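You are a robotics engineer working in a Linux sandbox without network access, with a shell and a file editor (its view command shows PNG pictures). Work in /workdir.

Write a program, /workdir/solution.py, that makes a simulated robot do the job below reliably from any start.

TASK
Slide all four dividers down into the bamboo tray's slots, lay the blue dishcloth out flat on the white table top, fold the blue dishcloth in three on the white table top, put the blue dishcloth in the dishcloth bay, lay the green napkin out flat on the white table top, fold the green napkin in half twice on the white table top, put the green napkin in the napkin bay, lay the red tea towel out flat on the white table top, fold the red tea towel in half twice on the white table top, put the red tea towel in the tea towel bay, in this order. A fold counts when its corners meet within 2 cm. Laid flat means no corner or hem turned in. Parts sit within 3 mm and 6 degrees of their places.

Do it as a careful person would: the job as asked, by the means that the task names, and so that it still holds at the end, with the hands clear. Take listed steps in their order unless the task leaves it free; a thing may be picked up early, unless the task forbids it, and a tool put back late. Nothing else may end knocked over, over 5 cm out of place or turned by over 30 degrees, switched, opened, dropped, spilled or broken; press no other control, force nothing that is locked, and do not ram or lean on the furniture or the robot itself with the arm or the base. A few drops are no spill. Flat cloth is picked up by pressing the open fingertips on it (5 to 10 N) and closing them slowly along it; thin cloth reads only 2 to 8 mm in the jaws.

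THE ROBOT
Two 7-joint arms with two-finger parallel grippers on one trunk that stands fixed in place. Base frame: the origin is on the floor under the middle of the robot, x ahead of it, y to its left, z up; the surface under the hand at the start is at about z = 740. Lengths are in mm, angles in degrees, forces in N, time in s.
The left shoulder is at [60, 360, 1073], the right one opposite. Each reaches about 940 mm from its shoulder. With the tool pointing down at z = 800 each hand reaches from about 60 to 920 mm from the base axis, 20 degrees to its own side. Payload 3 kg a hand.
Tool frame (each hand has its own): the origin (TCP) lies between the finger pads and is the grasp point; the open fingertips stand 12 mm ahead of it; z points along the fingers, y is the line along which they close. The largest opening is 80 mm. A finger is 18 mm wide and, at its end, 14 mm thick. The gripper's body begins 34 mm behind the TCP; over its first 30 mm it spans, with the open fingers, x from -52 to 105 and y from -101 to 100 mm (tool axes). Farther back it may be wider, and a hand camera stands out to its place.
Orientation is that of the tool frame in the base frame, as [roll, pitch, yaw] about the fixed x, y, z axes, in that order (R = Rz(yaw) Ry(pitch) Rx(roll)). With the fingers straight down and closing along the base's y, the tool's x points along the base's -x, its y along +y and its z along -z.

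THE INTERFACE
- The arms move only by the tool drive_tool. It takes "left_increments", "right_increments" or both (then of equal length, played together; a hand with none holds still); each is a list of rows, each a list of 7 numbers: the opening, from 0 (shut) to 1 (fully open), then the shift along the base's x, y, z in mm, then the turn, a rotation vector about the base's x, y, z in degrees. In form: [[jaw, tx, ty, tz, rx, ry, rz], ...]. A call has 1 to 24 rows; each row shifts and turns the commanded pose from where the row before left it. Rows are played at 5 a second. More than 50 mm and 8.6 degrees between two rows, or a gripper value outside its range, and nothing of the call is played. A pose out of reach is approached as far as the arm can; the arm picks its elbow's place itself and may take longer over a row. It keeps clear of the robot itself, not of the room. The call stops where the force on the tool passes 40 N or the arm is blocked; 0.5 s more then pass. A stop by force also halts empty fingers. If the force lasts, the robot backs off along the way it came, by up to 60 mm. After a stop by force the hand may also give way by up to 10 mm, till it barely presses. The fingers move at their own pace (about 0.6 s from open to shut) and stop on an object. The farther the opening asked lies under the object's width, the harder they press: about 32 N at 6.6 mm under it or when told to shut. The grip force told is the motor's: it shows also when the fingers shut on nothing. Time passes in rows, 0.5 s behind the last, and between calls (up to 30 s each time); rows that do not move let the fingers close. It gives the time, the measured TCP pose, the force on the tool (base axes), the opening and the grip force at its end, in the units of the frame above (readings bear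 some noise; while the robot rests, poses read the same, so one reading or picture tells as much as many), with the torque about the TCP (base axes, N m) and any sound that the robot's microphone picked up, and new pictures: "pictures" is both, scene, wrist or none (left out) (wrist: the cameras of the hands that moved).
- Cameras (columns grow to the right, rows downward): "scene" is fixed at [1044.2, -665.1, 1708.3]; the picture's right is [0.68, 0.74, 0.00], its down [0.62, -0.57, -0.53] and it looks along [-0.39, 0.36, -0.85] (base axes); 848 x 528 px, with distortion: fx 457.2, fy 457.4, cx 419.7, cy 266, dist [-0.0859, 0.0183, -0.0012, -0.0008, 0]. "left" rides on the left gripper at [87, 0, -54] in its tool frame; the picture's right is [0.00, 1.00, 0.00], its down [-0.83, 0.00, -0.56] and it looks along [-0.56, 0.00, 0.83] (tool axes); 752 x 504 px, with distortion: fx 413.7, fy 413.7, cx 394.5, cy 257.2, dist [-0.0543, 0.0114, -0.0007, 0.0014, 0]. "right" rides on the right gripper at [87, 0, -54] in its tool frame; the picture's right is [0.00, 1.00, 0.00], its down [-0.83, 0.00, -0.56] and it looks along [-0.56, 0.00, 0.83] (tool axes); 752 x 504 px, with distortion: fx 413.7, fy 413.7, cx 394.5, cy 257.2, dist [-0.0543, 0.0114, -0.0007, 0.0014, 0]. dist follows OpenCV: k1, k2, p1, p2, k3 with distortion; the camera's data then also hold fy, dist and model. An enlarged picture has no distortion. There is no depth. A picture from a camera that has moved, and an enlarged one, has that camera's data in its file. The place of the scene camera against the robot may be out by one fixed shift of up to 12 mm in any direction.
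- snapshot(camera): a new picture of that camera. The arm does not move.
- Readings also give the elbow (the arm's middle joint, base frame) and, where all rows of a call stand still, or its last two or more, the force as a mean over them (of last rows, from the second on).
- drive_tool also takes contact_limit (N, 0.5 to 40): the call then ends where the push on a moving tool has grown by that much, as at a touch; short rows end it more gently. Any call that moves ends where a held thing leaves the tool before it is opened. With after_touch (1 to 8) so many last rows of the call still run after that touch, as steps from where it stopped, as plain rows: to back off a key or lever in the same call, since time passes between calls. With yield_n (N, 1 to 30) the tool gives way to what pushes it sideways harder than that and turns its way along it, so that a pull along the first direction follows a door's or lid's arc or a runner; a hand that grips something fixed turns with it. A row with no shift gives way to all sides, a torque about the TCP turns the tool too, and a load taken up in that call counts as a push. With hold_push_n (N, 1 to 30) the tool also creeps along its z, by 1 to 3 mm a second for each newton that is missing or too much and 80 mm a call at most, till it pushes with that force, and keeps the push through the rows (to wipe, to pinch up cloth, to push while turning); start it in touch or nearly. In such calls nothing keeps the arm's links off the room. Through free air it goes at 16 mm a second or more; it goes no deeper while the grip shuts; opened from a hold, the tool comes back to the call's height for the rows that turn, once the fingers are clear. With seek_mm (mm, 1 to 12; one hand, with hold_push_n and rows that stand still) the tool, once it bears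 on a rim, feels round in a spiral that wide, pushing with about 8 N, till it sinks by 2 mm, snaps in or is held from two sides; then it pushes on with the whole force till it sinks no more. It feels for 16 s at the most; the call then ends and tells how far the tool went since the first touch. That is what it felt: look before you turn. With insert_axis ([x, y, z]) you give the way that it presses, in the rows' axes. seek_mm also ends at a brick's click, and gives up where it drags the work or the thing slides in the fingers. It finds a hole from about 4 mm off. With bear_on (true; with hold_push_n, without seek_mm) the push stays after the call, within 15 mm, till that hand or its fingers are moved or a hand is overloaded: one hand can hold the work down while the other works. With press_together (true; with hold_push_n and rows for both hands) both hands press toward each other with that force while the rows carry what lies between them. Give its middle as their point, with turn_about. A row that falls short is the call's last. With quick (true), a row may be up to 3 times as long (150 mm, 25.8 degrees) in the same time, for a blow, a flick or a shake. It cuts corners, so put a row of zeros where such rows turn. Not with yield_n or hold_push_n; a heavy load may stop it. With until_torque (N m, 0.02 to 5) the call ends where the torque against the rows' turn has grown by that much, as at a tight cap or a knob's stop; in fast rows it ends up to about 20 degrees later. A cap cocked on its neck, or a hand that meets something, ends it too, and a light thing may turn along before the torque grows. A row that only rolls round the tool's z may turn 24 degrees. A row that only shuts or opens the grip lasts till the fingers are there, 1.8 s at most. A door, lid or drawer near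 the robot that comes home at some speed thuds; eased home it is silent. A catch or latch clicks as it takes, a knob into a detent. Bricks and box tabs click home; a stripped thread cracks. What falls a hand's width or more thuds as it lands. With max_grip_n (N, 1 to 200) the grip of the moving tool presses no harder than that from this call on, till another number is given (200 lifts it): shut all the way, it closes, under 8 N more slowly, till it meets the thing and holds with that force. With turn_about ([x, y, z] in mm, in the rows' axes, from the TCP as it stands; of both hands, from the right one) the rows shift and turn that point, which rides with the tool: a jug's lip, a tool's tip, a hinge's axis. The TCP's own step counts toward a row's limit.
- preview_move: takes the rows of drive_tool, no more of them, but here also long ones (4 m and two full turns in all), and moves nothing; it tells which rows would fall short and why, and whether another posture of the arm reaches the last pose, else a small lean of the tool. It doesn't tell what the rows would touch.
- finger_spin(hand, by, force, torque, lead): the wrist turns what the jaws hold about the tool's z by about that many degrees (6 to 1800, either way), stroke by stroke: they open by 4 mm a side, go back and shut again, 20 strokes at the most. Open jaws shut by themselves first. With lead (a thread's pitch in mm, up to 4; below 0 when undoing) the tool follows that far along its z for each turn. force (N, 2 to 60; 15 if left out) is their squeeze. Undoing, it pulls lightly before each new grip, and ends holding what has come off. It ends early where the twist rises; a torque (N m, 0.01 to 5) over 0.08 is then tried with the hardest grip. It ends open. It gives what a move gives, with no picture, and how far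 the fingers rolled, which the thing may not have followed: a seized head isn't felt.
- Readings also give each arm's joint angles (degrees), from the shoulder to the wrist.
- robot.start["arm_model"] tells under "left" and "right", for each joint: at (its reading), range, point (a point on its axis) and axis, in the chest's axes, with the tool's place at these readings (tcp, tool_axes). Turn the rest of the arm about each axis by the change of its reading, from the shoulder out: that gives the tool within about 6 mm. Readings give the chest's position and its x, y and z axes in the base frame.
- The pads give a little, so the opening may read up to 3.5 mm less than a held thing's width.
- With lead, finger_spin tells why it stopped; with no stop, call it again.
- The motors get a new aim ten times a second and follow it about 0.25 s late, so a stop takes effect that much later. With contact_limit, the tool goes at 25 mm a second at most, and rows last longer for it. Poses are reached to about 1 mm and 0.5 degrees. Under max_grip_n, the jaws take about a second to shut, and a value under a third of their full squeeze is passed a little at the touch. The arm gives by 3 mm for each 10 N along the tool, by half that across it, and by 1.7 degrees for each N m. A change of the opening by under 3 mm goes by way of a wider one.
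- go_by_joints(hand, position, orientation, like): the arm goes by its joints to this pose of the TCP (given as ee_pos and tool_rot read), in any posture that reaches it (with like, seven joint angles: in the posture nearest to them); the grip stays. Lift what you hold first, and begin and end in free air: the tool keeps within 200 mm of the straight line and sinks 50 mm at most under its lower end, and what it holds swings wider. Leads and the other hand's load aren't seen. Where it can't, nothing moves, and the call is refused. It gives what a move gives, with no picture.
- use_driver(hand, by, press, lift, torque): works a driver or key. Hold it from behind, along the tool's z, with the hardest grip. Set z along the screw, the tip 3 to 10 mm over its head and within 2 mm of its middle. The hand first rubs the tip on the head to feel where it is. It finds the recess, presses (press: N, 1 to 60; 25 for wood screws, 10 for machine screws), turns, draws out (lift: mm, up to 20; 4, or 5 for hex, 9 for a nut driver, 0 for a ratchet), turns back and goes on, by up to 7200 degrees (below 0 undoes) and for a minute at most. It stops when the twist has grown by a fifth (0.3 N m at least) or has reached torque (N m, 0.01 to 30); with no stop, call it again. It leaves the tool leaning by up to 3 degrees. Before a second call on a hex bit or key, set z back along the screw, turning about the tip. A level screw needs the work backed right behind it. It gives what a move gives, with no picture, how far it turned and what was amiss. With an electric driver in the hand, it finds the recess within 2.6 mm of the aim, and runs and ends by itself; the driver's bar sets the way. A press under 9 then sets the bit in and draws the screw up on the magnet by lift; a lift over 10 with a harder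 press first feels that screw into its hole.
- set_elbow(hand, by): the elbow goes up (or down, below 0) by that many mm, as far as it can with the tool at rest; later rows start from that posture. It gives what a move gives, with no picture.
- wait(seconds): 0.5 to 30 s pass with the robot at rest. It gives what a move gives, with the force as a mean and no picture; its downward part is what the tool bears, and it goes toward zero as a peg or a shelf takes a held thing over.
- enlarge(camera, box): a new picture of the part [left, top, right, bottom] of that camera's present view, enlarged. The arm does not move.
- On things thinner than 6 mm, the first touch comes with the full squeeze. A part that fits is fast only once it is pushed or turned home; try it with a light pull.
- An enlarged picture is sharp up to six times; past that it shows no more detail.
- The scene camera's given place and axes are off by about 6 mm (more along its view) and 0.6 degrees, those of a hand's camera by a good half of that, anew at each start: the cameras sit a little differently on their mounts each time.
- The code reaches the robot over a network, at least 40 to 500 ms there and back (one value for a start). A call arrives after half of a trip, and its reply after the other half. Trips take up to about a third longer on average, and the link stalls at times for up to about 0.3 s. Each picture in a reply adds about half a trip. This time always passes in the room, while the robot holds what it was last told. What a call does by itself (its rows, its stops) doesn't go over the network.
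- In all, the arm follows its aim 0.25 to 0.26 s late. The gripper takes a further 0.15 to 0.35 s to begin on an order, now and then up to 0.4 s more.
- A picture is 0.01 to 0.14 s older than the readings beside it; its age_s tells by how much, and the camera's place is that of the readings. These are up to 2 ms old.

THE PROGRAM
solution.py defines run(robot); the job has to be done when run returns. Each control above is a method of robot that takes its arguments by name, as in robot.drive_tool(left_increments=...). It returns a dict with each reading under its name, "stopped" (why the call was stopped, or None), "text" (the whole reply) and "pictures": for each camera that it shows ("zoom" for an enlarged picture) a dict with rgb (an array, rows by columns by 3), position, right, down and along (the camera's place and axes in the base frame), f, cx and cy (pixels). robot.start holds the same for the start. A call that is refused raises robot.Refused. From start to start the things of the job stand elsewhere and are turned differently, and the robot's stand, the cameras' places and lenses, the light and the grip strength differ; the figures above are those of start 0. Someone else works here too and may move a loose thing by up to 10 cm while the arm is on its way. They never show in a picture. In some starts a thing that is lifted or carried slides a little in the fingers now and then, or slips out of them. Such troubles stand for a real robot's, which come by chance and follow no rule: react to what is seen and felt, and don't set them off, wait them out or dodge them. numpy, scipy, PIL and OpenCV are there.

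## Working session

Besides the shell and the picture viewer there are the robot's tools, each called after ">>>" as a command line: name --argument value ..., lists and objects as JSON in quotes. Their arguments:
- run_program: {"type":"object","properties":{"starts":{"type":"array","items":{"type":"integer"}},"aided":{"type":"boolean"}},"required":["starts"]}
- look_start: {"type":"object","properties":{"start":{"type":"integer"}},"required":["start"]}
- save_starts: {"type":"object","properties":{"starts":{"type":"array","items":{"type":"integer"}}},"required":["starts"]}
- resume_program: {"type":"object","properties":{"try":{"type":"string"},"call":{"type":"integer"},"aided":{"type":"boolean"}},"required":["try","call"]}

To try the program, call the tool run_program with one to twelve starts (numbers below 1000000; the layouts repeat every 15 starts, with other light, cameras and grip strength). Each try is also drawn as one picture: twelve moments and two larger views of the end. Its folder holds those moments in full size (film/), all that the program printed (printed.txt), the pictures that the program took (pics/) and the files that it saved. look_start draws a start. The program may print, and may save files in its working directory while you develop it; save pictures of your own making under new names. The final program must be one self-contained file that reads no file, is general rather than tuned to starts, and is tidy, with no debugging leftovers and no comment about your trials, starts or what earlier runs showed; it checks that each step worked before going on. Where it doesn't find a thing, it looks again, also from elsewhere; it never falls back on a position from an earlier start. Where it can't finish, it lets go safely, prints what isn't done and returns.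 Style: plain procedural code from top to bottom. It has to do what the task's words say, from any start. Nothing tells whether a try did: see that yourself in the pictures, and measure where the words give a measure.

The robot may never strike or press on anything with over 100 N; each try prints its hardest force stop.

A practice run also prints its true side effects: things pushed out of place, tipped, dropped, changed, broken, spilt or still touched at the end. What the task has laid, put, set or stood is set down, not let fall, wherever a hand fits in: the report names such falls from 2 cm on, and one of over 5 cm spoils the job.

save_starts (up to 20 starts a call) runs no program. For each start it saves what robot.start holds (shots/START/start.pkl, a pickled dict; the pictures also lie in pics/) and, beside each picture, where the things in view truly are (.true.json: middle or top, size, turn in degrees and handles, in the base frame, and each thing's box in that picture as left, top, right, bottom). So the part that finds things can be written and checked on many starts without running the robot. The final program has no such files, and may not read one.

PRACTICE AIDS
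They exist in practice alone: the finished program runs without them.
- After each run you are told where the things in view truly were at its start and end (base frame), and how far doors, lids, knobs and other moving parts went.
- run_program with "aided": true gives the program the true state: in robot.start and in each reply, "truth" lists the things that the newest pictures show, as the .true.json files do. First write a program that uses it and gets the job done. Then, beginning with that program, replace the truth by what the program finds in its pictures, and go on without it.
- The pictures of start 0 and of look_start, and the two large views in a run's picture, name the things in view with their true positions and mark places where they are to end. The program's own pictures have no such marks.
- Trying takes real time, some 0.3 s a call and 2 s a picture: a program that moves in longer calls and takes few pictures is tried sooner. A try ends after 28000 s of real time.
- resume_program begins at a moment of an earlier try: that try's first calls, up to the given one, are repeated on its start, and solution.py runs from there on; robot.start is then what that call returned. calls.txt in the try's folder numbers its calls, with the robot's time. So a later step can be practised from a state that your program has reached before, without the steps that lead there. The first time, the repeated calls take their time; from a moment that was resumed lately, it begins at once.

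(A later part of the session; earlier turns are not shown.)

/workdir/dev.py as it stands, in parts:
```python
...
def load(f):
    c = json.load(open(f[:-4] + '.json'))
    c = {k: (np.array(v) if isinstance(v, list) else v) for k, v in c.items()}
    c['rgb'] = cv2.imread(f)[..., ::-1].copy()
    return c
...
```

```bash
cd /workdir && cat src/c_wood.py; cat exp5.py; cat fake.py fake3.py; cat last.sh mont.py
```

```text
# ---------------------------------------------------------------- finding the tray and the dividers

# A pose is (x, y, z, yaw, pitch, roll), with the thing's own x along its long side.
# A shape is a list of boxes (x0, x1, y0, y1, z0, z1) in the thing's own axes, each with the test for its colour.
TRAY_LENGTH, TRAY_WIDTH, TRAY_FLOOR, TRAY_RIM = 504.0, 316.0, 5.0, 46.0
TRAY = [((-252, 252, -158, 158, 0, 5), is_bamboo), ((-252, 252, -158, -150, 0, 46), is_bamboo),
        ((-252, 252, 150, 158, 0, 46), is_bamboo)]
SLOTS = (-240.5, -113.5, 59.5, 240.0)
BAYS = {"blue dishcloth": -177.0, "green napkin": -27.0, "red tea towel": 150.0}
DIVIDER_LENGTH, DIVIDER_THICKNESS, DIVIDER_HEIGHT = 299.0, 12.0, 41.0
# Sunlight turns walnut as yellow as bamboo in the shade, so a divider is sought with three limits for its hue.
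DIVIDER_SHAPES = [[((-149.5, 149.5, -6, 6, -20.5, 20.5), lambda logs, hue=hue: is_walnut(logs, hue))] for hue in (44, 49, 55)]
DIVIDER = DIVIDER_SHAPES[-1]
ON_TABLE, ANYHOW = [0, 1, 3], [0, 1, 2, 3, 4, 5]


def axes_of(pose):
    return Rotation.from_euler("ZYX", pose[3:6], degrees=True).as_matrix()


def placed(pose, points):
    """Points given in a thing's own axes, in the base frame."""
    return np.asarray(points, float) @ axes_of(pose).T + pose[:3]


def own_axes(pose, points):
    return (np.asarray(points, float) - pose[:3]) @ axes_of(pose)


def distance_to(shape, pose, points):
    """How far each point is from a thing."""
    own = own_axes(pose, points)
    return np.min([np.linalg.norm(own - np.clip(own, box[::2], box[1::2]), axis=-1) for box, _ in shape], 0)


def slot_offset(n):
    return SLOTS[n] * state["way round"]


def tray_shape():
    """The tray with the dividers that sit in it."""
    return TRAY + [((slot_offset(n) - 6, slot_offset(n) + 6, -149.5, 149.5, 5, 46), is_walnut) for n in state["filled"]]


def outline_points(shape, k, eye):
    """Points on the edges of box k that are outlines from the eye: (places, edge directions, the box's middle there)."""
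    limits = np.reshape(shape[k][0], (3, 2)).astype(float)
    found = []
    for a in range(3):
        b, c = (a + 1) % 3, (a + 2) % 3
        length = limits[a, 1] - limits[a, 0]
        for i, j in ((0, 0), (0, 1), (1, 0), (1, 1)):
            facing = [(eye[m] - limits[m, n]) * (2 * n - 1) > 0 for m, n in ((b, i), (c, j))]
            if facing[0] != facing[1] and length > 10:
                for t in np.linspace(limits[a, 0] + 3.5, limits[a, 1] - 3.5, int(max(5, length / 10))):
                    p, middle = np.zeros(3), limits.mean(1)
                    p[[a, b, c]], middle[a] = (t, limits[b, i], limits[c, j]), t
                    found.append((p, np.eye(3)[a], middle))
    found = np.array(found)
    for box, _ in shape[:k] + shape[k + 1:]:
        with np.errstate(divide="ignore", invalid="ignore"):
            hits = (np.reshape(box, (3, 2)).T[:, None] + [[[-1.5]], [[1.5]]] - eye) / (found[:, 0] - eye)
        found = found[~(hits.min(0).max(1) < np.minimum(hits.max(0).min(1), 1.0))]
    return found[:, 0], found[:, 1], found[:, 2]


def measure_outline(view, shape, k, pose, reach):
    """Where the colour of box k ends near its expected outline: model points, their pixels, and the outward normals."""
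    points, directions, middles = outline_points(shape, k, own_axes(pose, view["position"]))
    if not len(points):
        return np.zeros((0, 3)), np.zeros((0, 2)), np.zeros((0, 2))
    pixel = project(view, placed(pose, points))
    along = project(view, placed(pose, points + directions)) - pixel
    along /= np.maximum(np.linalg.norm(along, axis=1, keepdims=True), 1e-9)
    normal = along[:, ::-1] * [1, -1]
    normal *= np.sign(((pixel - project(view, placed(pose, middles))) * normal).sum(1, keepdims=True))
    offsets = np.arange(-reach - 4, reach + 4.1, 0.5)
    lines = pixel[:, None] + offsets[None, :, None] * normal[:, None]
    colour = np.mean([sample(view["colour"], lines + m * along[:, None], 1) for m in (-2, -1, 0, 1, 2)], 0)
    usable, logs = sample(view["valid"], lines) > 0.99, np.log(colour)
    inside = shape[k][1](logs)
    edge = usable[:, :-16] & usable[:, 16:] & (inside[:, :-16] | inside[:, 3:-13]) & ~inside[:, 16:]
    step = np.linalg.norm(np.sqrt(colour[:, 6:-10]) - np.sqrt(colour[:, 10:-6]), axis=-1)
    strength = step * edge * (1 - 0.5 * (offsets[8:-8] / reach) ** 2)
    kept, best = np.flatnonzero(strength.max(1) > 0.04), strength.argmax(1)
    window = colour[kept[:, None], best[kept, None] + np.arange(3, 14)]
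    change = window[:, :1] - window[:, -1:]
    share = np.clip(((window - window[:, -1:]) * change).sum(2) / np.maximum((change ** 2).sum(2), 1e-9), 0, 1)
    shifts = offsets[best[kept] + 3] + 0.5 * (share.sum(1) - 0.5)
    return points[kept], pixel[kept] + shifts[:, None] * normal[kept], normal[kept]


def fit_outline(views, shape, pose, reaches, free=ON_TABLE, calibrate=False):
    """Refine a pose on the pictures' edges. Gives the pose, the edge points that agree, and the camera's mount."""
    start, free = np.r_[pose, np.zeros(6)], list(free) + list(range(6, 12)) * calibrate
    spread = np.array([20, 20, 10, 5, 5, 8, 2, 2, 2, 0.3, 0.3, 0.3])[free]
    best = start

    def changed(steps):
        values = start.copy()
        values[free] += steps * spread
        return values

    def mounted(values):
        return [remounted(v, values[6:]) for v in views] if calibrate else views

    def misses(steps):
        values = changed(steps)
        parts = [((project(v, placed(values, points)) - pixels) * normals).sum(1)
                 for v, (points, pixels, normals) in zip(mounted(values), edges)]
        return np.concatenate(parts + [steps])

    steps = np.zeros(len(free))
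    for reach in reaches:
        edges = [[np.concatenate(part) for part in
                  zip(*[measure_outline(v, shape, k, best, reach) for k in range(len(shape))])] for v in mounted(best)]
        if free:
            steps = optimize.least_squares(misses, steps, loss="cauchy", f_scale=reach / 3, ftol=1e-3, xtol=1e-3).x
            best = changed(steps)
    points = np.concatenate([e[0] for e in edges])
    return best[:6], points[np.abs(misses(steps)[:len(points)]) < 1.2], best[6:]


def best_rectangle(score, box, step, length, width, rim, bearings):
    """The pose at which a rectangle covers the most of the score while its rim covers the least."""
    half = int((math.hypot(length, width) / 2 + rim) / step) + 1
    xs, ys = np.meshgrid(*[np.arange(-half, half + 1) * step] * 2, indexing="ij")
    best = (-np.inf, None)
    for angle in bearings:
        u = heading(angle)
        beyond = np.maximum(np.abs(xs * u[0] + ys * u[1]) - length / 2, np.abs(ys * u[0] - xs * u[1]) - width / 2)
        inside = np.clip(0.5 - beyond / step, 0, 1)
        ring = np.clip(0.5 - (beyond - rim) / step, 0, 1) - inside
        kernel = inside / inside.sum() - 0.5 * ring / ring.sum()
        response = cv2.filter2D(np.float32(score), -1, np.float32(kernel), borderType=cv2.BORDER_CONSTANT)
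        i, j = np.unravel_index(response.argmax(), response.shape)
        if response[i, j] > best[0]:
            best = (response[i, j], np.array([box[0] + i * step, box[2] + j * step, TABLE, angle, 0, 0]))
    return best


def table_edge(views):
    """The x of the table's near edge, or None."""
    box = (330, 700, -700, 700)
    white = table_map(views, box, TABLE, 2, is_table)
    dark, pale = white < 0.3, white > 0.7
    rise = (dark[:-6] & dark[2:-4] & pale[4:-2] & pale[6:]).sum(1)
    return box[0] + 2 * (np.convolve(rise, np.ones(2), "same").argmax() + 3.0) if rise.max() > 40 else None


def search_tray(views):
    """The tray's rough pose from its colour, or None."""
    box = (150, 1150, -950, 50)
    score = np.nan_to_num(2 * table_map(views, box, TABLE + 20, 8, lambda logs: is_bamboo(logs) | is_walnut(logs)) - 1)
    score[:int((state["edge"] + 10 - box[0]) / 8)] = 0
    value, pose = best_rectangle(score, box, 8, TRAY_LENGTH, TRAY_WIDTH + 10, 30, np.arange(-39, 40, 3.0))
    return pose if value > 0.45 else None


def tray_is_pinned(points):
    """Whether the edge points found fix the tray both lengthwise and across."""
    across = (np.abs(points[:, 1]) > 157).sum()
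    return (np.abs(points[:, 1]) < 149).sum() >= 20 and across >= 25


def inside_tray(points, margin=0.0):
    own = own_axes(state["tray"], points)
    return (np.abs(own[..., 0]) < TRAY_LENGTH / 2 + margin) & (np.abs(own[..., 1]) < TRAY_WIDTH / 2 + margin)


def bars(cells, width, step):
    """The middles and bearings of bars of a divider's length and of this width that the points fill."""
    if len(cells) < 100:
        return []
    origin = cells.mean(0)
    cells = cells - origin
    half = int(np.linalg.norm(cells, axis=1).max()) + width
    counts = np.array([np.bincount(np.int32(cells @ heading(a + 90) + half + 0.5), minlength=2 * half + 2)
                       for a in np.arange(180) + 0.37], float)
    kernel = np.r_[[-0.06 * width] * 5, 0, 0, np.ones(width - 1), 0, 0, [-0.06 * width] * 5]
    response = ndimage.convolve1d(counts, kernel, axis=1) * step * step / (width * DIVIDER_LENGTH)
    peaks = np.argwhere((response == ndimage.maximum_filter(response, (9, 15))) & (response > 0.25))
    found = []
    for angle, offset in sorted(peaks, key=lambda k: -response[tuple(k)])[:7]:
        u, v = heading(angle + 0.37), heading(angle + 90.37)
        along = cells[np.abs(cells @ v - (offset - half)) < width / 2] @ u
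        filled = np.convolve(np.bincount(np.int32(along - along.min())), np.ones(int(DIVIDER_LENGTH)))
        middle = along.min() + np.flatnonzero(filled >= 0.99 * filled.max()).mean() + 1 - DIVIDER_LENGTH / 2
        found.append((origin + middle * u + (offset - half) * v, angle + 0.37))
    return found


def spine(pose):
    return placed(pose, [(x, 0, 0) for x in range(-140, 141, 10)])


def best_dividers(views, shape, guesses, reaches, free, least, known):
    """Those guesses that the pictures bear out once they are refined, the best first."""
    rated = []
    for guess in guesses:
        pose, points, _ = fit_outline(views, shape, guess, reaches, free)
        shown = np.concatenate([seen(v, spine(pose)) for v in views])
        walnut = np.concatenate([shape[0][1](sample(v["logs"], project(v, spine(pose)))) for v in views])
        lowest = pose[2] - np.abs(axes_of(pose)[2]) @ DIVIDER[0][0][1::2]
        borne = TABLE - 6 < lowest < TABLE + TRAY_RIM + 8 and (pose[0] > state["edge"] or inside_tray(pose[:3]))
        if borne and shown.sum() >= 15 and walnut[shown].mean() > 0.8 and len(points) > least * shown.sum():
            rated.append((len(points), pose))
    found = []
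    for _, pose in sorted(rated, key=lambda r: -r[0]):
        others = [(DIVIDER, other) for other in known + found] + [(tray_shape(), state["tray"])]
        if all((distance_to(*other, spine(pose)) < 2).mean() < 0.2 for other in others):
            found.append(pose)
    return found


def standing_dividers(views, box, least=0.8):
    """The dividers that stand on the table within the box (x0, x1, y0, y1); least is how plainly they must show."""
    box = (max(box[0], state["edge"] - 2), *box[1:])
    grid = plane_grid(box, TABLE + DIVIDER_HEIGHT / 2, 2.0)
    layers = np.array([table_map(views, box, TABLE + z, 2.0, DIVIDER[0][1]) for z in (12, 37)])
    solid = ~(layers < 0.9).any(0) & np.isfinite(layers).any(0) & ~inside_tray(grid, 5)
    guesses = [np.r_[middle, angle, 0, 0] for middle, angle in bars(grid[solid], 12, 2.0)]
    return best_dividers(views, DIVIDER, guesses, (5, 2), ON_TABLE, least, [])


def stray_dividers(views, shape, box, standing):
    """The dividers that lie or lean anywhere within the box, on the table or the tray, the plainest first."""
    guesses = []
    for z in (8, 24, 40, 56):
        grid = plane_grid(box, TABLE + z, 3.0)
        searched = np.where(inside_tray(grid, 10), shape is not DIVIDER, grid[..., 0] > state["edge"])
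        cells = grid[searched & (table_map(views, box, TABLE + z, 3.0, shape[0][1]) > 0.9)]
        for known, pose in [(DIVIDER, other) for other in standing] + [(tray_shape()[3:], state["tray"])]:
            if known and len(cells):
                cells = cells[distance_to(known, pose, cells + (25 - z) * UP) > 6]
        for width, roll in ((12, 0), (36, 90)):
            guesses += [np.r_[middle, angle, 0, roll] for middle, angle in bars(cells, width, 3.0)[:2]]
    return best_dividers(views, shape, guesses, (14, 7, 3, 2), ANYHOW, 0.7, standing)
exec(open('/workdir/head.py').read())
PLAN = [('green napkin', 0), ('green napkin', 2.05), ('red tea towel', 0), ('red tea towel', 2.2), ('green napkin', 2.05), ('blue dishcloth', 0),
        ('green napkin', 0), ('green napkin', 2.05), ('red tea towel', 0), ('red tea towel', 2.2), ('red tea towel', 2.2), ('blue dishcloth', 0)]
def note(view, outline, corners, chosen, n, action, share, frame):
    print('round', n, state['reply']['time'], action, 'share', round(share, 3), side_lengths(frame), np.array(departure(outline, frame)))
    state['n'] += 1
    cv2.imwrite('r%02d.png' % state['n'], dev.draw(globals(), view, outline, corners, [q['tip'] for q in chosen] * (action != 'flat'), '%d r%d %s %.2f' % (state['k'], n, action, share)))
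def show(name, near, tag, height=380):
    view, outline, cut = see_cloth(name, near, height)
    q = quadrangle_of(outline); state['n'] += 1
    print(tag, state['reply']['time'], 'area', round(area_of(outline)), side_lengths(q), np.array(departure(outline, q)))
    cv2.imwrite('f%02d.png' % state['n'], dev.draw(globals(), view, outline, [], q, '%d %s' % (state['k'], tag)))
    return outline, q
def run(robot):
    robot = dev.Logged(robot); begin(robot)
    k = state['k'] = int(os.getcwd().split('start')[-1])
    name, bite = PLAN[k % 12]
    state.update(drop=5, n=0, bite=bite, press=6 if bite else 7, note=note, watch=lambda tag: None)
    survey(); dev.dump_dividers(globals()); calibrate_left_camera()
    c = state['tray'][1] + 355
    if name[0] != 'g': dev.bin_cloth(globals(), 'green napkin', np.array([900, c + 620, 0]) if name[0] == 'b' else np.array([1000, c + 330, 0]))
    if name[0] != 'b': dev.bin_cloth(globals(), 'blue dishcloth')
    near = at(dev.things(robot.start['truth'], name)[0]['centre'], TABLE)
    print(name, 'bite', bite, state['reply']['time']); state['cap'] = state['reply']['time'] + 210
    q = lay_out_flat(name, near, 0)
    if q is None: return
    state.update(bite=0, press=8); watcher(110)
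    L = side_lengths(q); length = (L[0] + L[2]) / 2
    if name[0] == 'b':
        for gap in (42, 52):
            hem = take_across(q, 1 / 3, gap)
            if hem: break
            q = show(name, q.mean(0), 'retry')[1]
        if not hem: return
        fold_in_three(hem, 250)
        outline, q = show(name, q.mean(0), 'fold3', 320); q = seen_along(q, 0); corner = 0
    else:
        for gap in (42, 52):
            hem = take_across(q, 1 / 2, gap)
            if hem: break
            q = show(name, q.mean(0), 'retry')[1]
        if not hem: return
        x = state['edge'] + 55 + 0.355 * hem['span']
        fold_by_the_middle(hem, length, np.array([x, -90, TABLE]), 135)
        outline, q = show(name, np.array([x + 40, -50, TABLE]), 'fold1')
        state['press'] = 9
        for gap in (50 + 20 * (k // 6 % 2), 60):
            q = seen_along(q, -45); L = side_lengths(q)
            hem = take_across(q, 1 / 2, gap)
            if hem: break
            q = show(name, q.mean(0), 'retry')[1]
        if not hem: return
        fold_by_the_middle(hem, (L[0] + L[2]) / 2, np.array([570, -70, TABLE]), 90)
        outline, q = show(name, np.array([620, -70, TABLE]), 'fold2', 260); q = seen_along(q, 0); corner = 2
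        closeup('right', q[2] - [20, 20, 0], -130 + 360, 'f%02da' % state['n'], 200) if 0 else None
    state['press'] = 7
    carry_by_corner(q, corner, 25, np.array([660, -80, TABLE]), 90, TABLE)
    show(name, np.array([660, -80, TABLE]), 'moved', 300)
    robot.wait(seconds=8)
    show(name, np.array([660, -80, TABLE]), 'later', 300)
"""A stand-in robot that replays a run's pictures by nearest camera place: catches crashes before a real run."""
import glob, json, pickle, sys, numpy as np, dev
from scipy.spatial.transform import Rotation
class Fake:
    class Refused(Exception): pass
    def __init__(s, folder, start, width=lambda s, h: 12):
        s.start = pickle.load(open(f'/workdir/shots/{start % 15}/start.pkl', 'rb')); s.r = dict(s.start); s.width = width
        s.files = {h: sorted(glob.glob(f'{folder}/pics/*_{h}.png')) for h in ('left', 'right')}
        s.meta = {h: [json.load(open(f[:-4] + '.json')) for f in s.files[h]] for h in s.files}
    def drive_tool(s, pictures=None, **kw):
        r = dict(s.r); r['pictures'] = {}; r['stopped'] = None; r['text'] = ''
        for h in ('left', 'right'):
            rows = kw.get(h + '_increments')
            if not rows: continue
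            assert len(rows) <= 24
            p = np.array(r[h + '_ee_pos']); R = Rotation.from_euler('xyz', r[h + '_tool_rot'], degrees=True)
            k = 3 if kw.get('quick') else 1
            for row in rows:
                assert np.linalg.norm(row[1:4]) <= 50 * k + 1e-6 and np.linalg.norm(row[4:]) <= 8.6 * k, row
                p = p + row[1:4]; R = Rotation.from_rotvec(row[4:], degrees=True) * R
            r[h + '_ee_pos'] = p.round(1).tolist(); r[h + '_tool_rot'] = R.as_euler('xyz', degrees=True).round(1).tolist()
            r[h + '_grip_width'] = max(80 * rows[-1][0], s.width(s, h))
            if pictures:
                eye = p + R.apply([87, 0, -54]); right = R.apply([0, 1, 0])
                i = int(np.argmin([np.linalg.norm(eye - m['position']) + 300 * np.linalg.norm(right - m['right']) for m in s.meta[h]]))
                r['pictures'][h] = dev.load(s.files[h][i])
        s.r = r
        return r
if __name__ == '__main__':
    import os
    ns = {}; exec(open('/workdir/solution.py').read().replace('dev.quiet(globals())', 'np.set_printoptions(precision=1, suppress=True, linewidth=200)'), ns)
    f = Fake(os.path.abspath(sys.argv[1]), int(sys.argv[1].split('start')[-1])); os.chdir('/workdir/tmp'); ns['run'](f)
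import sys, os, glob, fake, numpy as np, json, dev, cv2
from scipy.spatial.transform import Rotation
src = open('/workdir/solution.py').read().replace('dev.quiet(globals())', 'np.set_printoptions(precision=1, suppress=True, linewidth=200)')
for a in ("dev.dump_dividers(globals());=>", "survey();=>state.update(edge=460,tray=np.array([752,-505,740,0,0,0.]));state['way round']=1;", "calibrate_left_camera()=>pass", "watcher(110)=>pass"): src = src.replace(*a.split('=>'))
src = src.replace("exec(open('/workdir/head.py').read())", open('/workdir/head.py').read().replace('dev.quiet(globals())', 'np.set_printoptions(precision=1, suppress=True, linewidth=200)'))
ns = {}; exec(src, ns)
folder, k, portrait = os.path.abspath(sys.argv[1]), int(sys.argv[2]), len(sys.argv) > 3
f = fake.Fake(folder, 0, lambda s, h: 3.0)
f.start['truth'] = json.load(open('/workdir/shots/0/pics/000_scene.true.json'))['things']
d = f.drive_tool
def drive(**kw):
    for h in ('left', 'right'):
        p = np.array(f.r[h + '_ee_pos']); R = Rotation.from_euler('xyz', f.r[h + '_tool_rot'], degrees=True); worst = (0,)
        for row in kw.get(h + '_increments', []):
            p = p + row[1:4]; R = Rotation.from_rotvec(row[4:], degrees=True) * R
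            m = ns['reach_margin'](h, p, R.as_matrix())
            if m < worst[0]: worst = (m, p.round(), round(np.degrees(np.arccos(-R.as_matrix()[2, 2]))))
        if worst[0] < -2: print('   OUT OF REACH', h, worst)
    kw.pop('pictures', None); r = d(**kw); r['left_force'] = r['right_force'] = [0, 0, 7.]; return r
f.drive_tool = drive; f.wait = lambda **kw: f.r
name = ns['PLAN'][k % 12][0]; ns['state'].update(edge=460, tray=np.array([752, -505, 740, 0, 0, 0.]))
views = []
for p in sorted(glob.glob(folder + '/pics/*.png')):
    if 'scene' in p or 'zoom' in p: continue
    cam = dev.load(p)
    if cam['along'][2] > -0.9 or cam['position'][2] < 1150: continue
    v = ns['make_view'](cam, 80); o, cut = ns['outline_of'](v, name)
    if o is not None and not cut.any(): views.append((v, o, cut))
views = views[-9:]
def rect(c, a, la, lb):
    h = ns['heading']; q = [np.array([*c, 742.]) + sa * la / 2 * h(a) + sb * lb / 2 * h(a + 90) for sa, sb in ((-1, -1), (1, -1), (1, 1), (-1, 1))]
    o = np.vstack([np.linspace(q[i], q[(i + 1) % 4], int(np.linalg.norm(q[i] - q[(i + 1) % 4])), endpoint=False) for i in range(4)])
    return views[-1][0], o, np.zeros(len(o), bool)
a, b = ns['CLOTHS'][name]['sides']; a, b = (b, a) if portrait else (a, b)
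views.append(rect((480 + a / 2, 0), 1, a, b))
if name[0] == 'b': views += [rect((700, 0), 0, 85, 250)] * 3
else:
    x = 515 + 0.355 * (b - 22)
    views += [rect((x + a / 4 * .707 - 15, -90 + a / 4 * .707 - 15), 45, a / 2, b)] + [rect((545 + b / 4, -70), 0, b / 2, a / 2)] * 3
it = iter(views); ns['see_cloth'] = lambda *a: next(it); dev.bin_cloth = lambda *a: None
os.makedirs(f'/workdir/tmp/start{k}', exist_ok=True); os.chdir(f'/workdir/tmp/start{k}'); ns['run'](f)
#!/bin/bash
# last.sh COLS WIDTH globs... : notes and montage of the newest run
cd /workdir; date; R=$(ls -d runs/* | tail -1); echo $R; cut -c1-260 $R/notes.txt; rm -f tmp/m.png
C=$1; W=$2; shift; shift; F=""; for g in "$@"; do F="$F $(ls $R/$g 2>/dev/null)"; done; python3 mont.py $C $W $F
import sys, cv2, numpy as np
def mont(files, out, cols=2, w=752, label=True):
    ims=[]
    for f in files:
        im=cv2.imread(f) if isinstance(f,str) else f
        h=int(round(im.shape[0]*w/im.shape[1]))
        im=cv2.resize(im,(w,h),interpolation=cv2.INTER_AREA)
        if label and isinstance(f,str): cv2.putText(im,f.split('/')[-1][:-4],(4,14),0,0.5,(0,255,255),1)
        ims.append(im)
    H=max(i.shape[0] for i in ims)
    ims=[cv2.copyMakeBorder(i,0,H-i.shape[0],0,0,0) for i in ims]
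    while len(ims)%cols: ims.append(np.zeros_like(ims[0]))
    cv2.imwrite(out,np.vstack([np.hstack(ims[k:k+cols]) for k in range(0,len(ims),cols)]))
if __name__=='__main__':
    mont(sys.argv[3:], 'tmp/m.png', int(sys.argv[1]), int(sys.argv[2]))
```

View /workdir/start0/pics/000_scene.png

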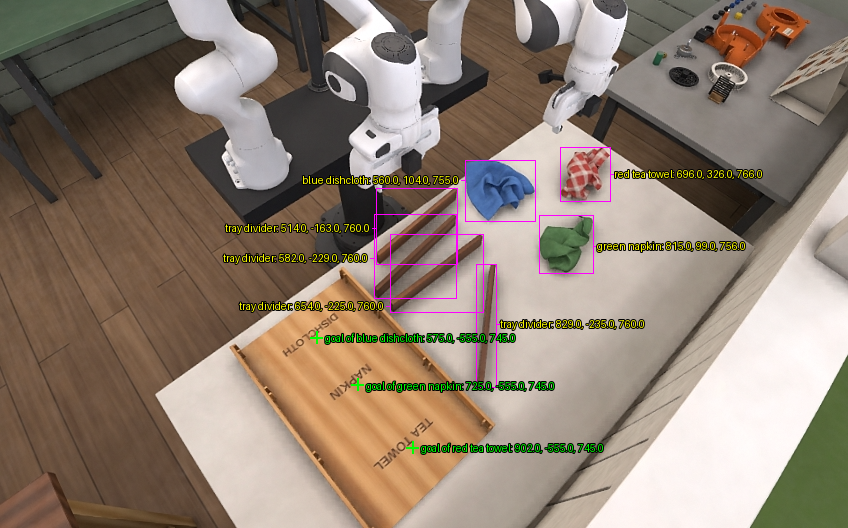

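```bash
cd /workdir && ls runs | tail -20; ls runs/027_start90 | head -50; cat shots/0/pics/000_scene.true.json | python3 -c "
import json,sys
d=json.load(sys.stdin)
for t in d['things']: print(t)
print({k:v for k,v in d.items() if k!='things'})
"; python3 mont.py 6 320 runs/027_start86/r0*.png runs/027_start92/r0*.png runs/027_start93/r0*.png
```

```text
022_start82
023_start82
024_start82
025_start82
026_start82
027_start84
027_start85
027_start86
027_start87
027_start88
027_start89
027_start90
027_start91
027_start92
027_start93
027_start94
027_start95
028_start90
029_start89
030_start95
calls.log
calls.txt
f05.png
f06.png
f07.png
f08.png
film
film.png
notes.txt
pics
printed.txt
r01.png
r02.png
r03.png
r04.png
solution.py
z01.png
z02.png
z03.png
z04.png
{'name': 'tray divider', 'centre': [514.0, -163.0, 760.0], 'size': [299.0, 12.0, 41.0], 'yaw': -85.0, 'tilt': 0, 'foot_top_z': [740.0, 781.0], 'box': [376, 188, 457, 264]}
{'name': 'tray divider', 'centre': [582.0, -229.0, 760.0], 'size': [299.0, 12.0, 41.0], 'yaw': -83.0, 'tilt': 0, 'foot_top_z': [740.0, 781.0], 'box': [374, 214, 456, 298]}
{'name': 'tray divider', 'centre': [654.0, -225.0, 760.0], 'size': [299.0, 12.0, 41.0], 'yaw': -91.0, 'tilt': 0, 'foot_top_z': [740.0, 781.0], 'box': [390, 234, 483, 312]}
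{'name': 'tray divider', 'centre': [829.0, -235.0, 760.0], 'size': [299.0, 12.0, 41.0], 'yaw': 128.0, 'tilt': 0, 'foot_top_z': [740.0, 781.0], 'box': [476, 264, 496, 387]}
{'name': 'blue dishcloth', 'centre': [560.0, 104.0, 755.0], 'corners': [[468.0, 154.0, 746.0], [438.0, 94.0, 754.0], [620.0, -4.0, 743.0], [635.0, 171.0, 744.0]], 'top_z': 790.0, 'box': [465, 160, 535, 221]}
{'name': 'white table top', 'top': [820.0, -200.0, 740.0], 'size': [1380.0, 700.0], 'yaw': -90.0}
{'name': 'dishcloth bay', 'top': [575.0, -555.0, 745.0], 'size': [296.0, 115.0], 'yaw': -90.0}
{'name': 'green napkin', 'centre': [815.0, 99.0, 756.0], 'corners': [[817.0, 207.0, 741.0], [777.0, 195.0, 745.0], [791.0, 15.0, 749.0], [865.0, 24.0, 744.0]], 'top_z': 788.0, 'box': [539, 215, 593, 273]}
{'name': 'napkin bay', 'top': [725.0, -555.0, 745.0], 'size': [296.0, 161.0], 'yaw': -90.0}
{'name': 'red tea towel', 'centre': [696.0, 326.0, 766.0], 'corners': [[695.0, 447.0, 741.0], [637.0, 371.0, 741.0], [693.0, 222.0, 753.0], [754.0, 259.0, 743.0]], 'top_z': 810.0, 'box': [560, 147, 610, 201]}
{'name': 'tea towel bay', 'top': [902.0, -555.0, 745.0], 'size': [296.0, 168.0], 'yaw': -90.0}
{'time_s': 0.0}
```

View /workdir/tmp/m.png

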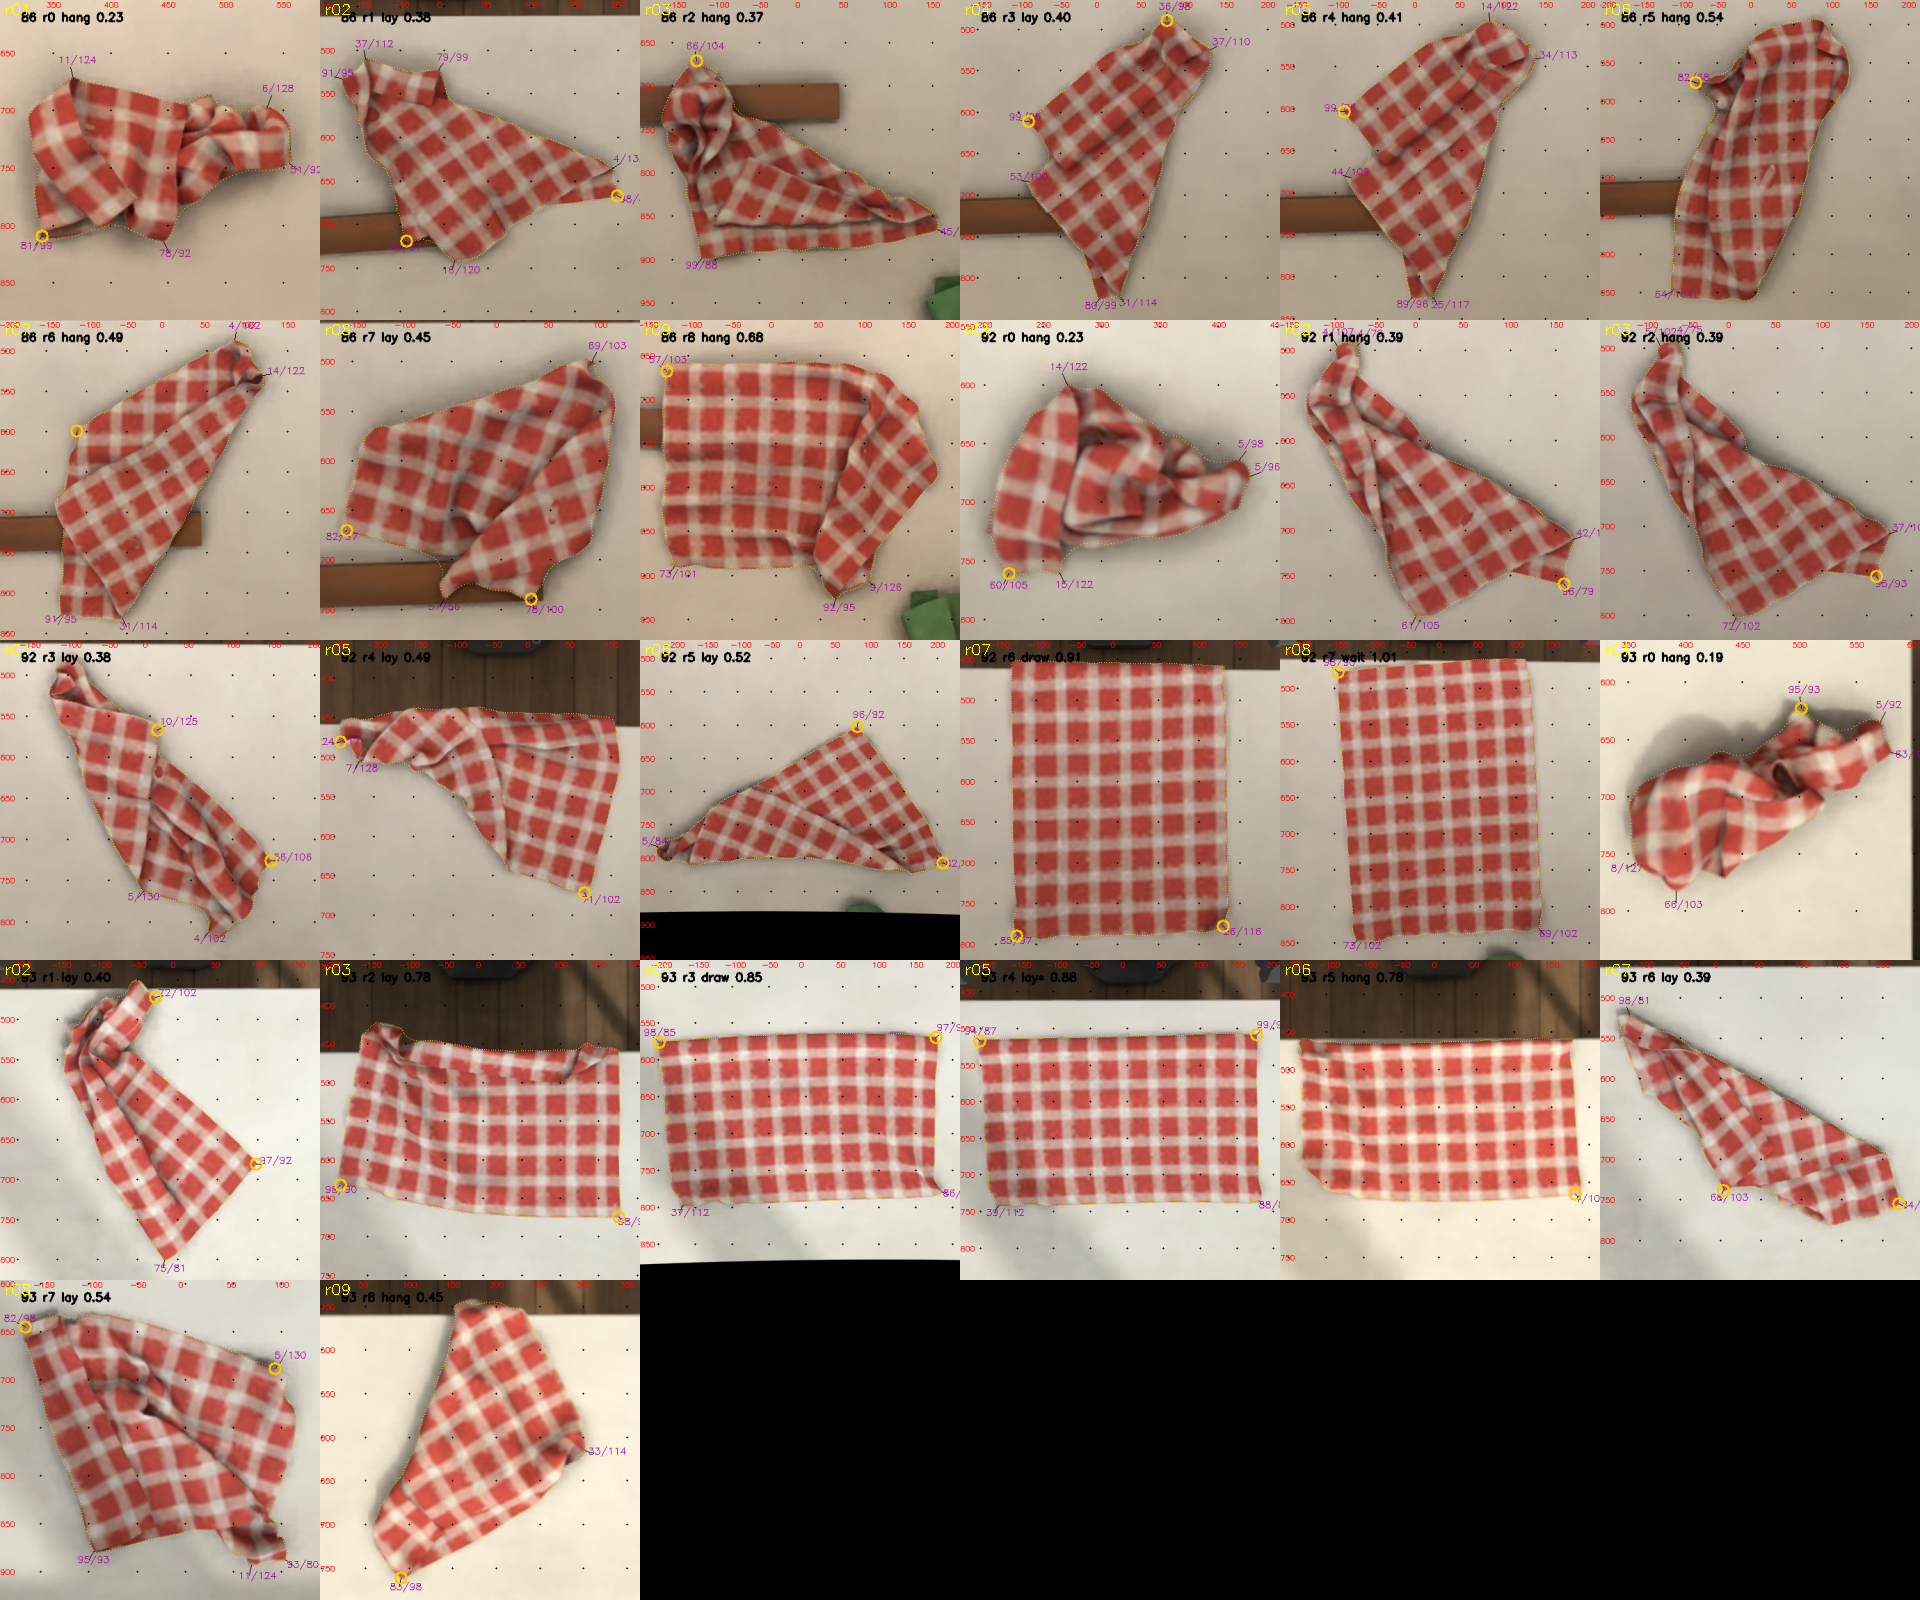

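```bash
cd /workdir && python3 mont.py 6 320 runs/027_start{84,85,88,89,90,91,95}/f*[0-9].png runs/028_start90/f*[0-9].png runs/030_start95/f*[0-9].png; for k in 84 90 89; do cut -c1-220 runs/027_start$k/notes.txt; done
```

```text
[5] calibrated [ 750.45 -455.16  740.      0.13    0.      0.  ] 434 [ 5.4   0.25  4.61 -0.44  0.01 -0.28] [np.float32(0.25985953), np.float32(0.0058989995)] 460.0
[19] left 196 [ 0.39 -0.77 -1.07 -0.    0.11 -0.21]
[21] green napkin bite 0 69.3
[22] round 0 72.9 hang share 0.32 [145.61 219.2  145.61 219.2 ] [55.13 73.11]
[26] pinch [42] 0 [753.6   7.8] [753.7   7.5   0.   17.8] 2.0
[29] round 1 90.4 hang share 0.343 [168.53 296.61 157.4   78.19] [23.76 52.87]
[33] pinch [np.int64(42)] 0 [753.9   8. ] [754.1   6.3   0.   18.8] 2.7
[36] round 2 108.2 hang share 0.364 [190.25 284.96  71.1  154.55] [21.42 44.77]
[40] pinch [np.int64(42)] 0 [753.8   6.4] [753.9   6.4   3.9   2.8] 7.4
[41] hung 2.3 None
[45] round 3 142.6 lay share 0.617 [244.77 234.25 301.58 119.98] [36.68 76.54]
[49] pinch [42, 42] 0 [753.4   6.8 754.1   7.1] [753.5   7.3   3.7   2.6 754.2   5.5   2.2  26.6] 7.2
[51] stretched 190 227 [(1.9, 27.0, -0.6), (2.2, 27.6, 2.1)] stopped in row 6 (left hand): the force on the tool changed 
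[52] laid [1.9, 2.2] None
[55] round 4 174.2 lay share 0.701 [174.24 208.25 250.89 242.07] [17.51 24.7 ]
[59] pinch [42, 42] 0 [753.7   8.4 754.1   6.4] [753.7   6.1   4.6   3.4 754.4   6.1   4.8   5.6] 7.6
[61] stretched 204 212 [(2.2, 26.4, -1.8), (1.9, 26.8, 1.3)] stopped in row 4 (left hand): the force on the tool changed 
[62] laid [2.2, 1.9] None
[65] round 5 202.7 draw share 0.839 [217.2  254.47 213.85 231.78] [ 8.52 12.32]
[70] drawn [(np.float64(753.6), [-1.0, -0.3, 4.9]), (np.float64(753.5), [-0.7, 1.0, 3.0])] None
[72] round 6 218.7 wait share 0.993 [249.5  254.14 255.64 241.93] [17.01 22.57]
[74] round 7 234.1 lay* share 0.994 [249.45 254.66 255.83 241.08] [16.32 22.16]
[79] pinch [60, 60] 1 [752.3   7.2 752.4   7.4] [752.2   7.5   2.3   9.  752.3   5.7   1.9  27.4] 8.3
[81] stretched 227 226 [(2.3, 8.4, -0.8), (1.9, 27.4, 2.2)] stopped in row 3 (right hand): the force on the tool changed
[82] short [314. 327. 341. 357. 357. 357. 357. 318. 280. 241. 203. 165. 127.  90.  56.  29.   4.  12.  24.] 3
[83] short [12. 13. 25.] 2
[84] laid [2.3, 1.9] None
[87] round 8 269.8 draw share 0.917 [242.37 240.83 222.45 257.42] [ 8.41 12.39]
[87] unwind left [62.6, -77.6, -61.7, 144.7, -59.6, 95.0, 31.7]
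[93] drawn [(np.float64(753.6), [0.2, -1.3, 3.6]), (np.float64(753.7), [0.5, 0.8, 3.1])] None
[95] round 9 288.2 wait share 1.011 [252.54 246.8  250.16 257.99] [5.68 8.12]
[5] calibrated [ 751.47 -555.97  740.     -0.11    0.      0.  ] 345 [-0.61 -0.91  9.27 -0.14  0.74  0.57] [np.float32(0.29518887), np.float32(0.007482207)] 460.0
[17] short [624. 540. 456. 371. 287. 203. 118.  34.  50.] 3
[18] short [33.  9. 51.] 2
[20] short [ 39.  82. 125.] 3
[21] short [ 17.  37.  58.  80. 101. 123.] 2
[23] short [24. 49. 74.] 3
[24] short [11. 23. 35. 48. 60. 73.] 2
[25] left 173 [-1.54 -0.46  1.6  -0.07 -0.06 -0.2 ]
[27] green napkin bite 0 73.0
[28] round 0 77.3 hang share 0.254 [126.24 204.72 126.24 204.72] [61.8  66.66]
[32] pinch [42] 0 [754.2   7. ] [754.3   7.6   2.1  34.4] 2.6
[33] hung 2.1 None
[37] round 1 102.4 lay* share 0.897 [220.74 229.64 260.61 251.96] [19.28 22.63]
[43] pinch [60, 60] 2 [752.2   9.9 753.1   7.6] [752.3   8.1   2.1  34.9 753.4   8.    2.3   6.4] 4.2
[45] stretched 210 208 [(2.1, 35.0, -2.7), (2.2, 6.2, 1.1)] stopped in row 3 (left hand): the force on the tool changed 
[46] laid [2.1, 2.2] None
[49] round 2 134.7 draw share 0.87 [230.99 256.02 222.43 225.84] [25.74  9.45]
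[54] drawn [(np.float64(753.6), [-2.6, 0.4, 6.0]), (np.float64(753.6), [-1.7, 0.9, 3.7])] None
[56] round 3 151.2 flat share 1.01 [251.06 253.15 253.18 249.18] [4.41 4.85]
[61] pinch [42, 42] 0 [753.5   7.9 753.4   7.9] [753.5   7.8   2.   35.2 753.4   8.4   1.9  34.5] 3.1
[63] watch lifted 1 [(2.0, 34.9), (1.9, 35.6)]
[67] fold1 175.0 area 31995 [253.97 126.96 255.51 123.77] [4.83 4.42]
[71] pinch [70, 70] 0 [755.3   8.2 755.7  10.1] [755.5   9.1   2.9  35.2 755.9   8.5   4.2   3.6] 8.8
[73] watch lifted 2 [(2.9, 35.1), (2.6, 34.5)]
[77] fold2 208.4 area 16889 [120.97 143.19 131.46 132.57] [14.48 17.88]
[82] pinch [76] 1 [752.2   8.2] [752.2   7.5   2.1  35. ] 3.8
[85] watch hung 3 [(2.1, 34.6)]
[87] watch half 4 [(2.1, 35.3)]
[91] moved 236.5 area 17958 [ 89.37 170.9  149.68 191.13] [27.69 31.98]
[93] later 246.9 area 18070 [ 86.54 171.56 149.04 193.1 ] [27.42 31.73]
[5] calibrated [ 753.15 -454.37  740.      0.04    0.      0.  ] 435 [ 1.06  2.71  3.12  0.28 -0.36 -0.21] [np.float32(0.22941957), np.float32(0.0060876403)] 462.0
[19] left 170 [-1.25  2.22  1.12 -0.33 -0.16  0.01]
[21] blue dishcloth bite 0 63.8
[22] round 0 66.5 lay share 0.45 [223.19 209.18 149.82 118.11] [21.88 18.89]
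[26] pinch [42, 42] 0 [759.    5.2 755.9   7.3] [759.2   6.6   9.1  43.3 755.9   7.1   5.8   8.6] 7.3
[28] stretched 162 270 [(8.9, 44.2, -1.7), (5.6, 6.9, 2.6)] stopped in row 13 (right hand): the force on the tool change
[29] laid [8.9, 5.5] None
[32] round 1 94.8 lay share 0.379 [161.35 280.85 161.35 280.85] [ 79.89 112.45]
[36] pinch [42, 42] 0 [758.8   6.4 757.9   6.6] [758.9   8.1   5.7   9.3 757.7   7.8   5.5   9.8] 7.4
[38] stretched 171 203 [(5.4, 7.7, -2.2), (5.7, 8.4, 2.4)] stopped in row 6 (left hand): the force on the tool changed 
[39] laid [5.4, 5.3] None
[42] round 2 123.1 draw share 0.842 [207.49 250.39 216.59 246.15] [6.57 5.27]
[46] drawn [(np.float64(756.2), [-1.4, -0.1, 5.2]), (np.float64(756.2), [-0.8, 0.1, 4.7])] None
[48] round 3 135.7 flat share 0.995 [250.86 250.95 249.41 247.7 ] [3.62 5.39]
[53] pinch [42, 42] 0 [756.    7.8 755.9   8.1] [756.1   8.2   3.6   5.7 756.1   8.2   5.8   7.7] 7.4
[57] fold3 159.8 area 22340 [ 84.85 256.17  87.6  269.79] [7.12 9.48]
[63] pinch [76] 2 [752.3   5.9] [752.3   1.4  11.8   5. ] 3.3
[65] watch hung 1 [(7.6, 31.4)]
[67] watch half 2 [(7.6, 31.0)]
[71] moved 185.0 area 23153 [ 86.96 250.66 112.16 232.58] [15.45 19.66]
[73] later 194.9 area 23283 [ 87.18 251.31 112.51 233.82] [14.87 19.08][ WARN:0@0.022] global loadsave.cpp:275 findDecoder imread_('runs/027_start84/f*[0-9].png'): can't open/read file: check file path/integrity
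Traceback (most recent call last):
  File "/workdir/mont.py", line 15, in <module>
    mont(sys.argv[3:], 'tmp/m.png', int(sys.argv[1]), int(sys.argv[2]))
    ~~~~^^^^^^^^^^^^^^^^^^^^^^^^^^^^^^^^^^^^^^^^^^^^^^^^^^^^^^^^^^^^^^^
  File "/workdir/mont.py", line 6, in mont
    h=int(round(im.shape[0]*w/im.shape[1]))
                ^^^^^^^^
AttributeError: 'NoneType' object has no attribute 'shape'
```

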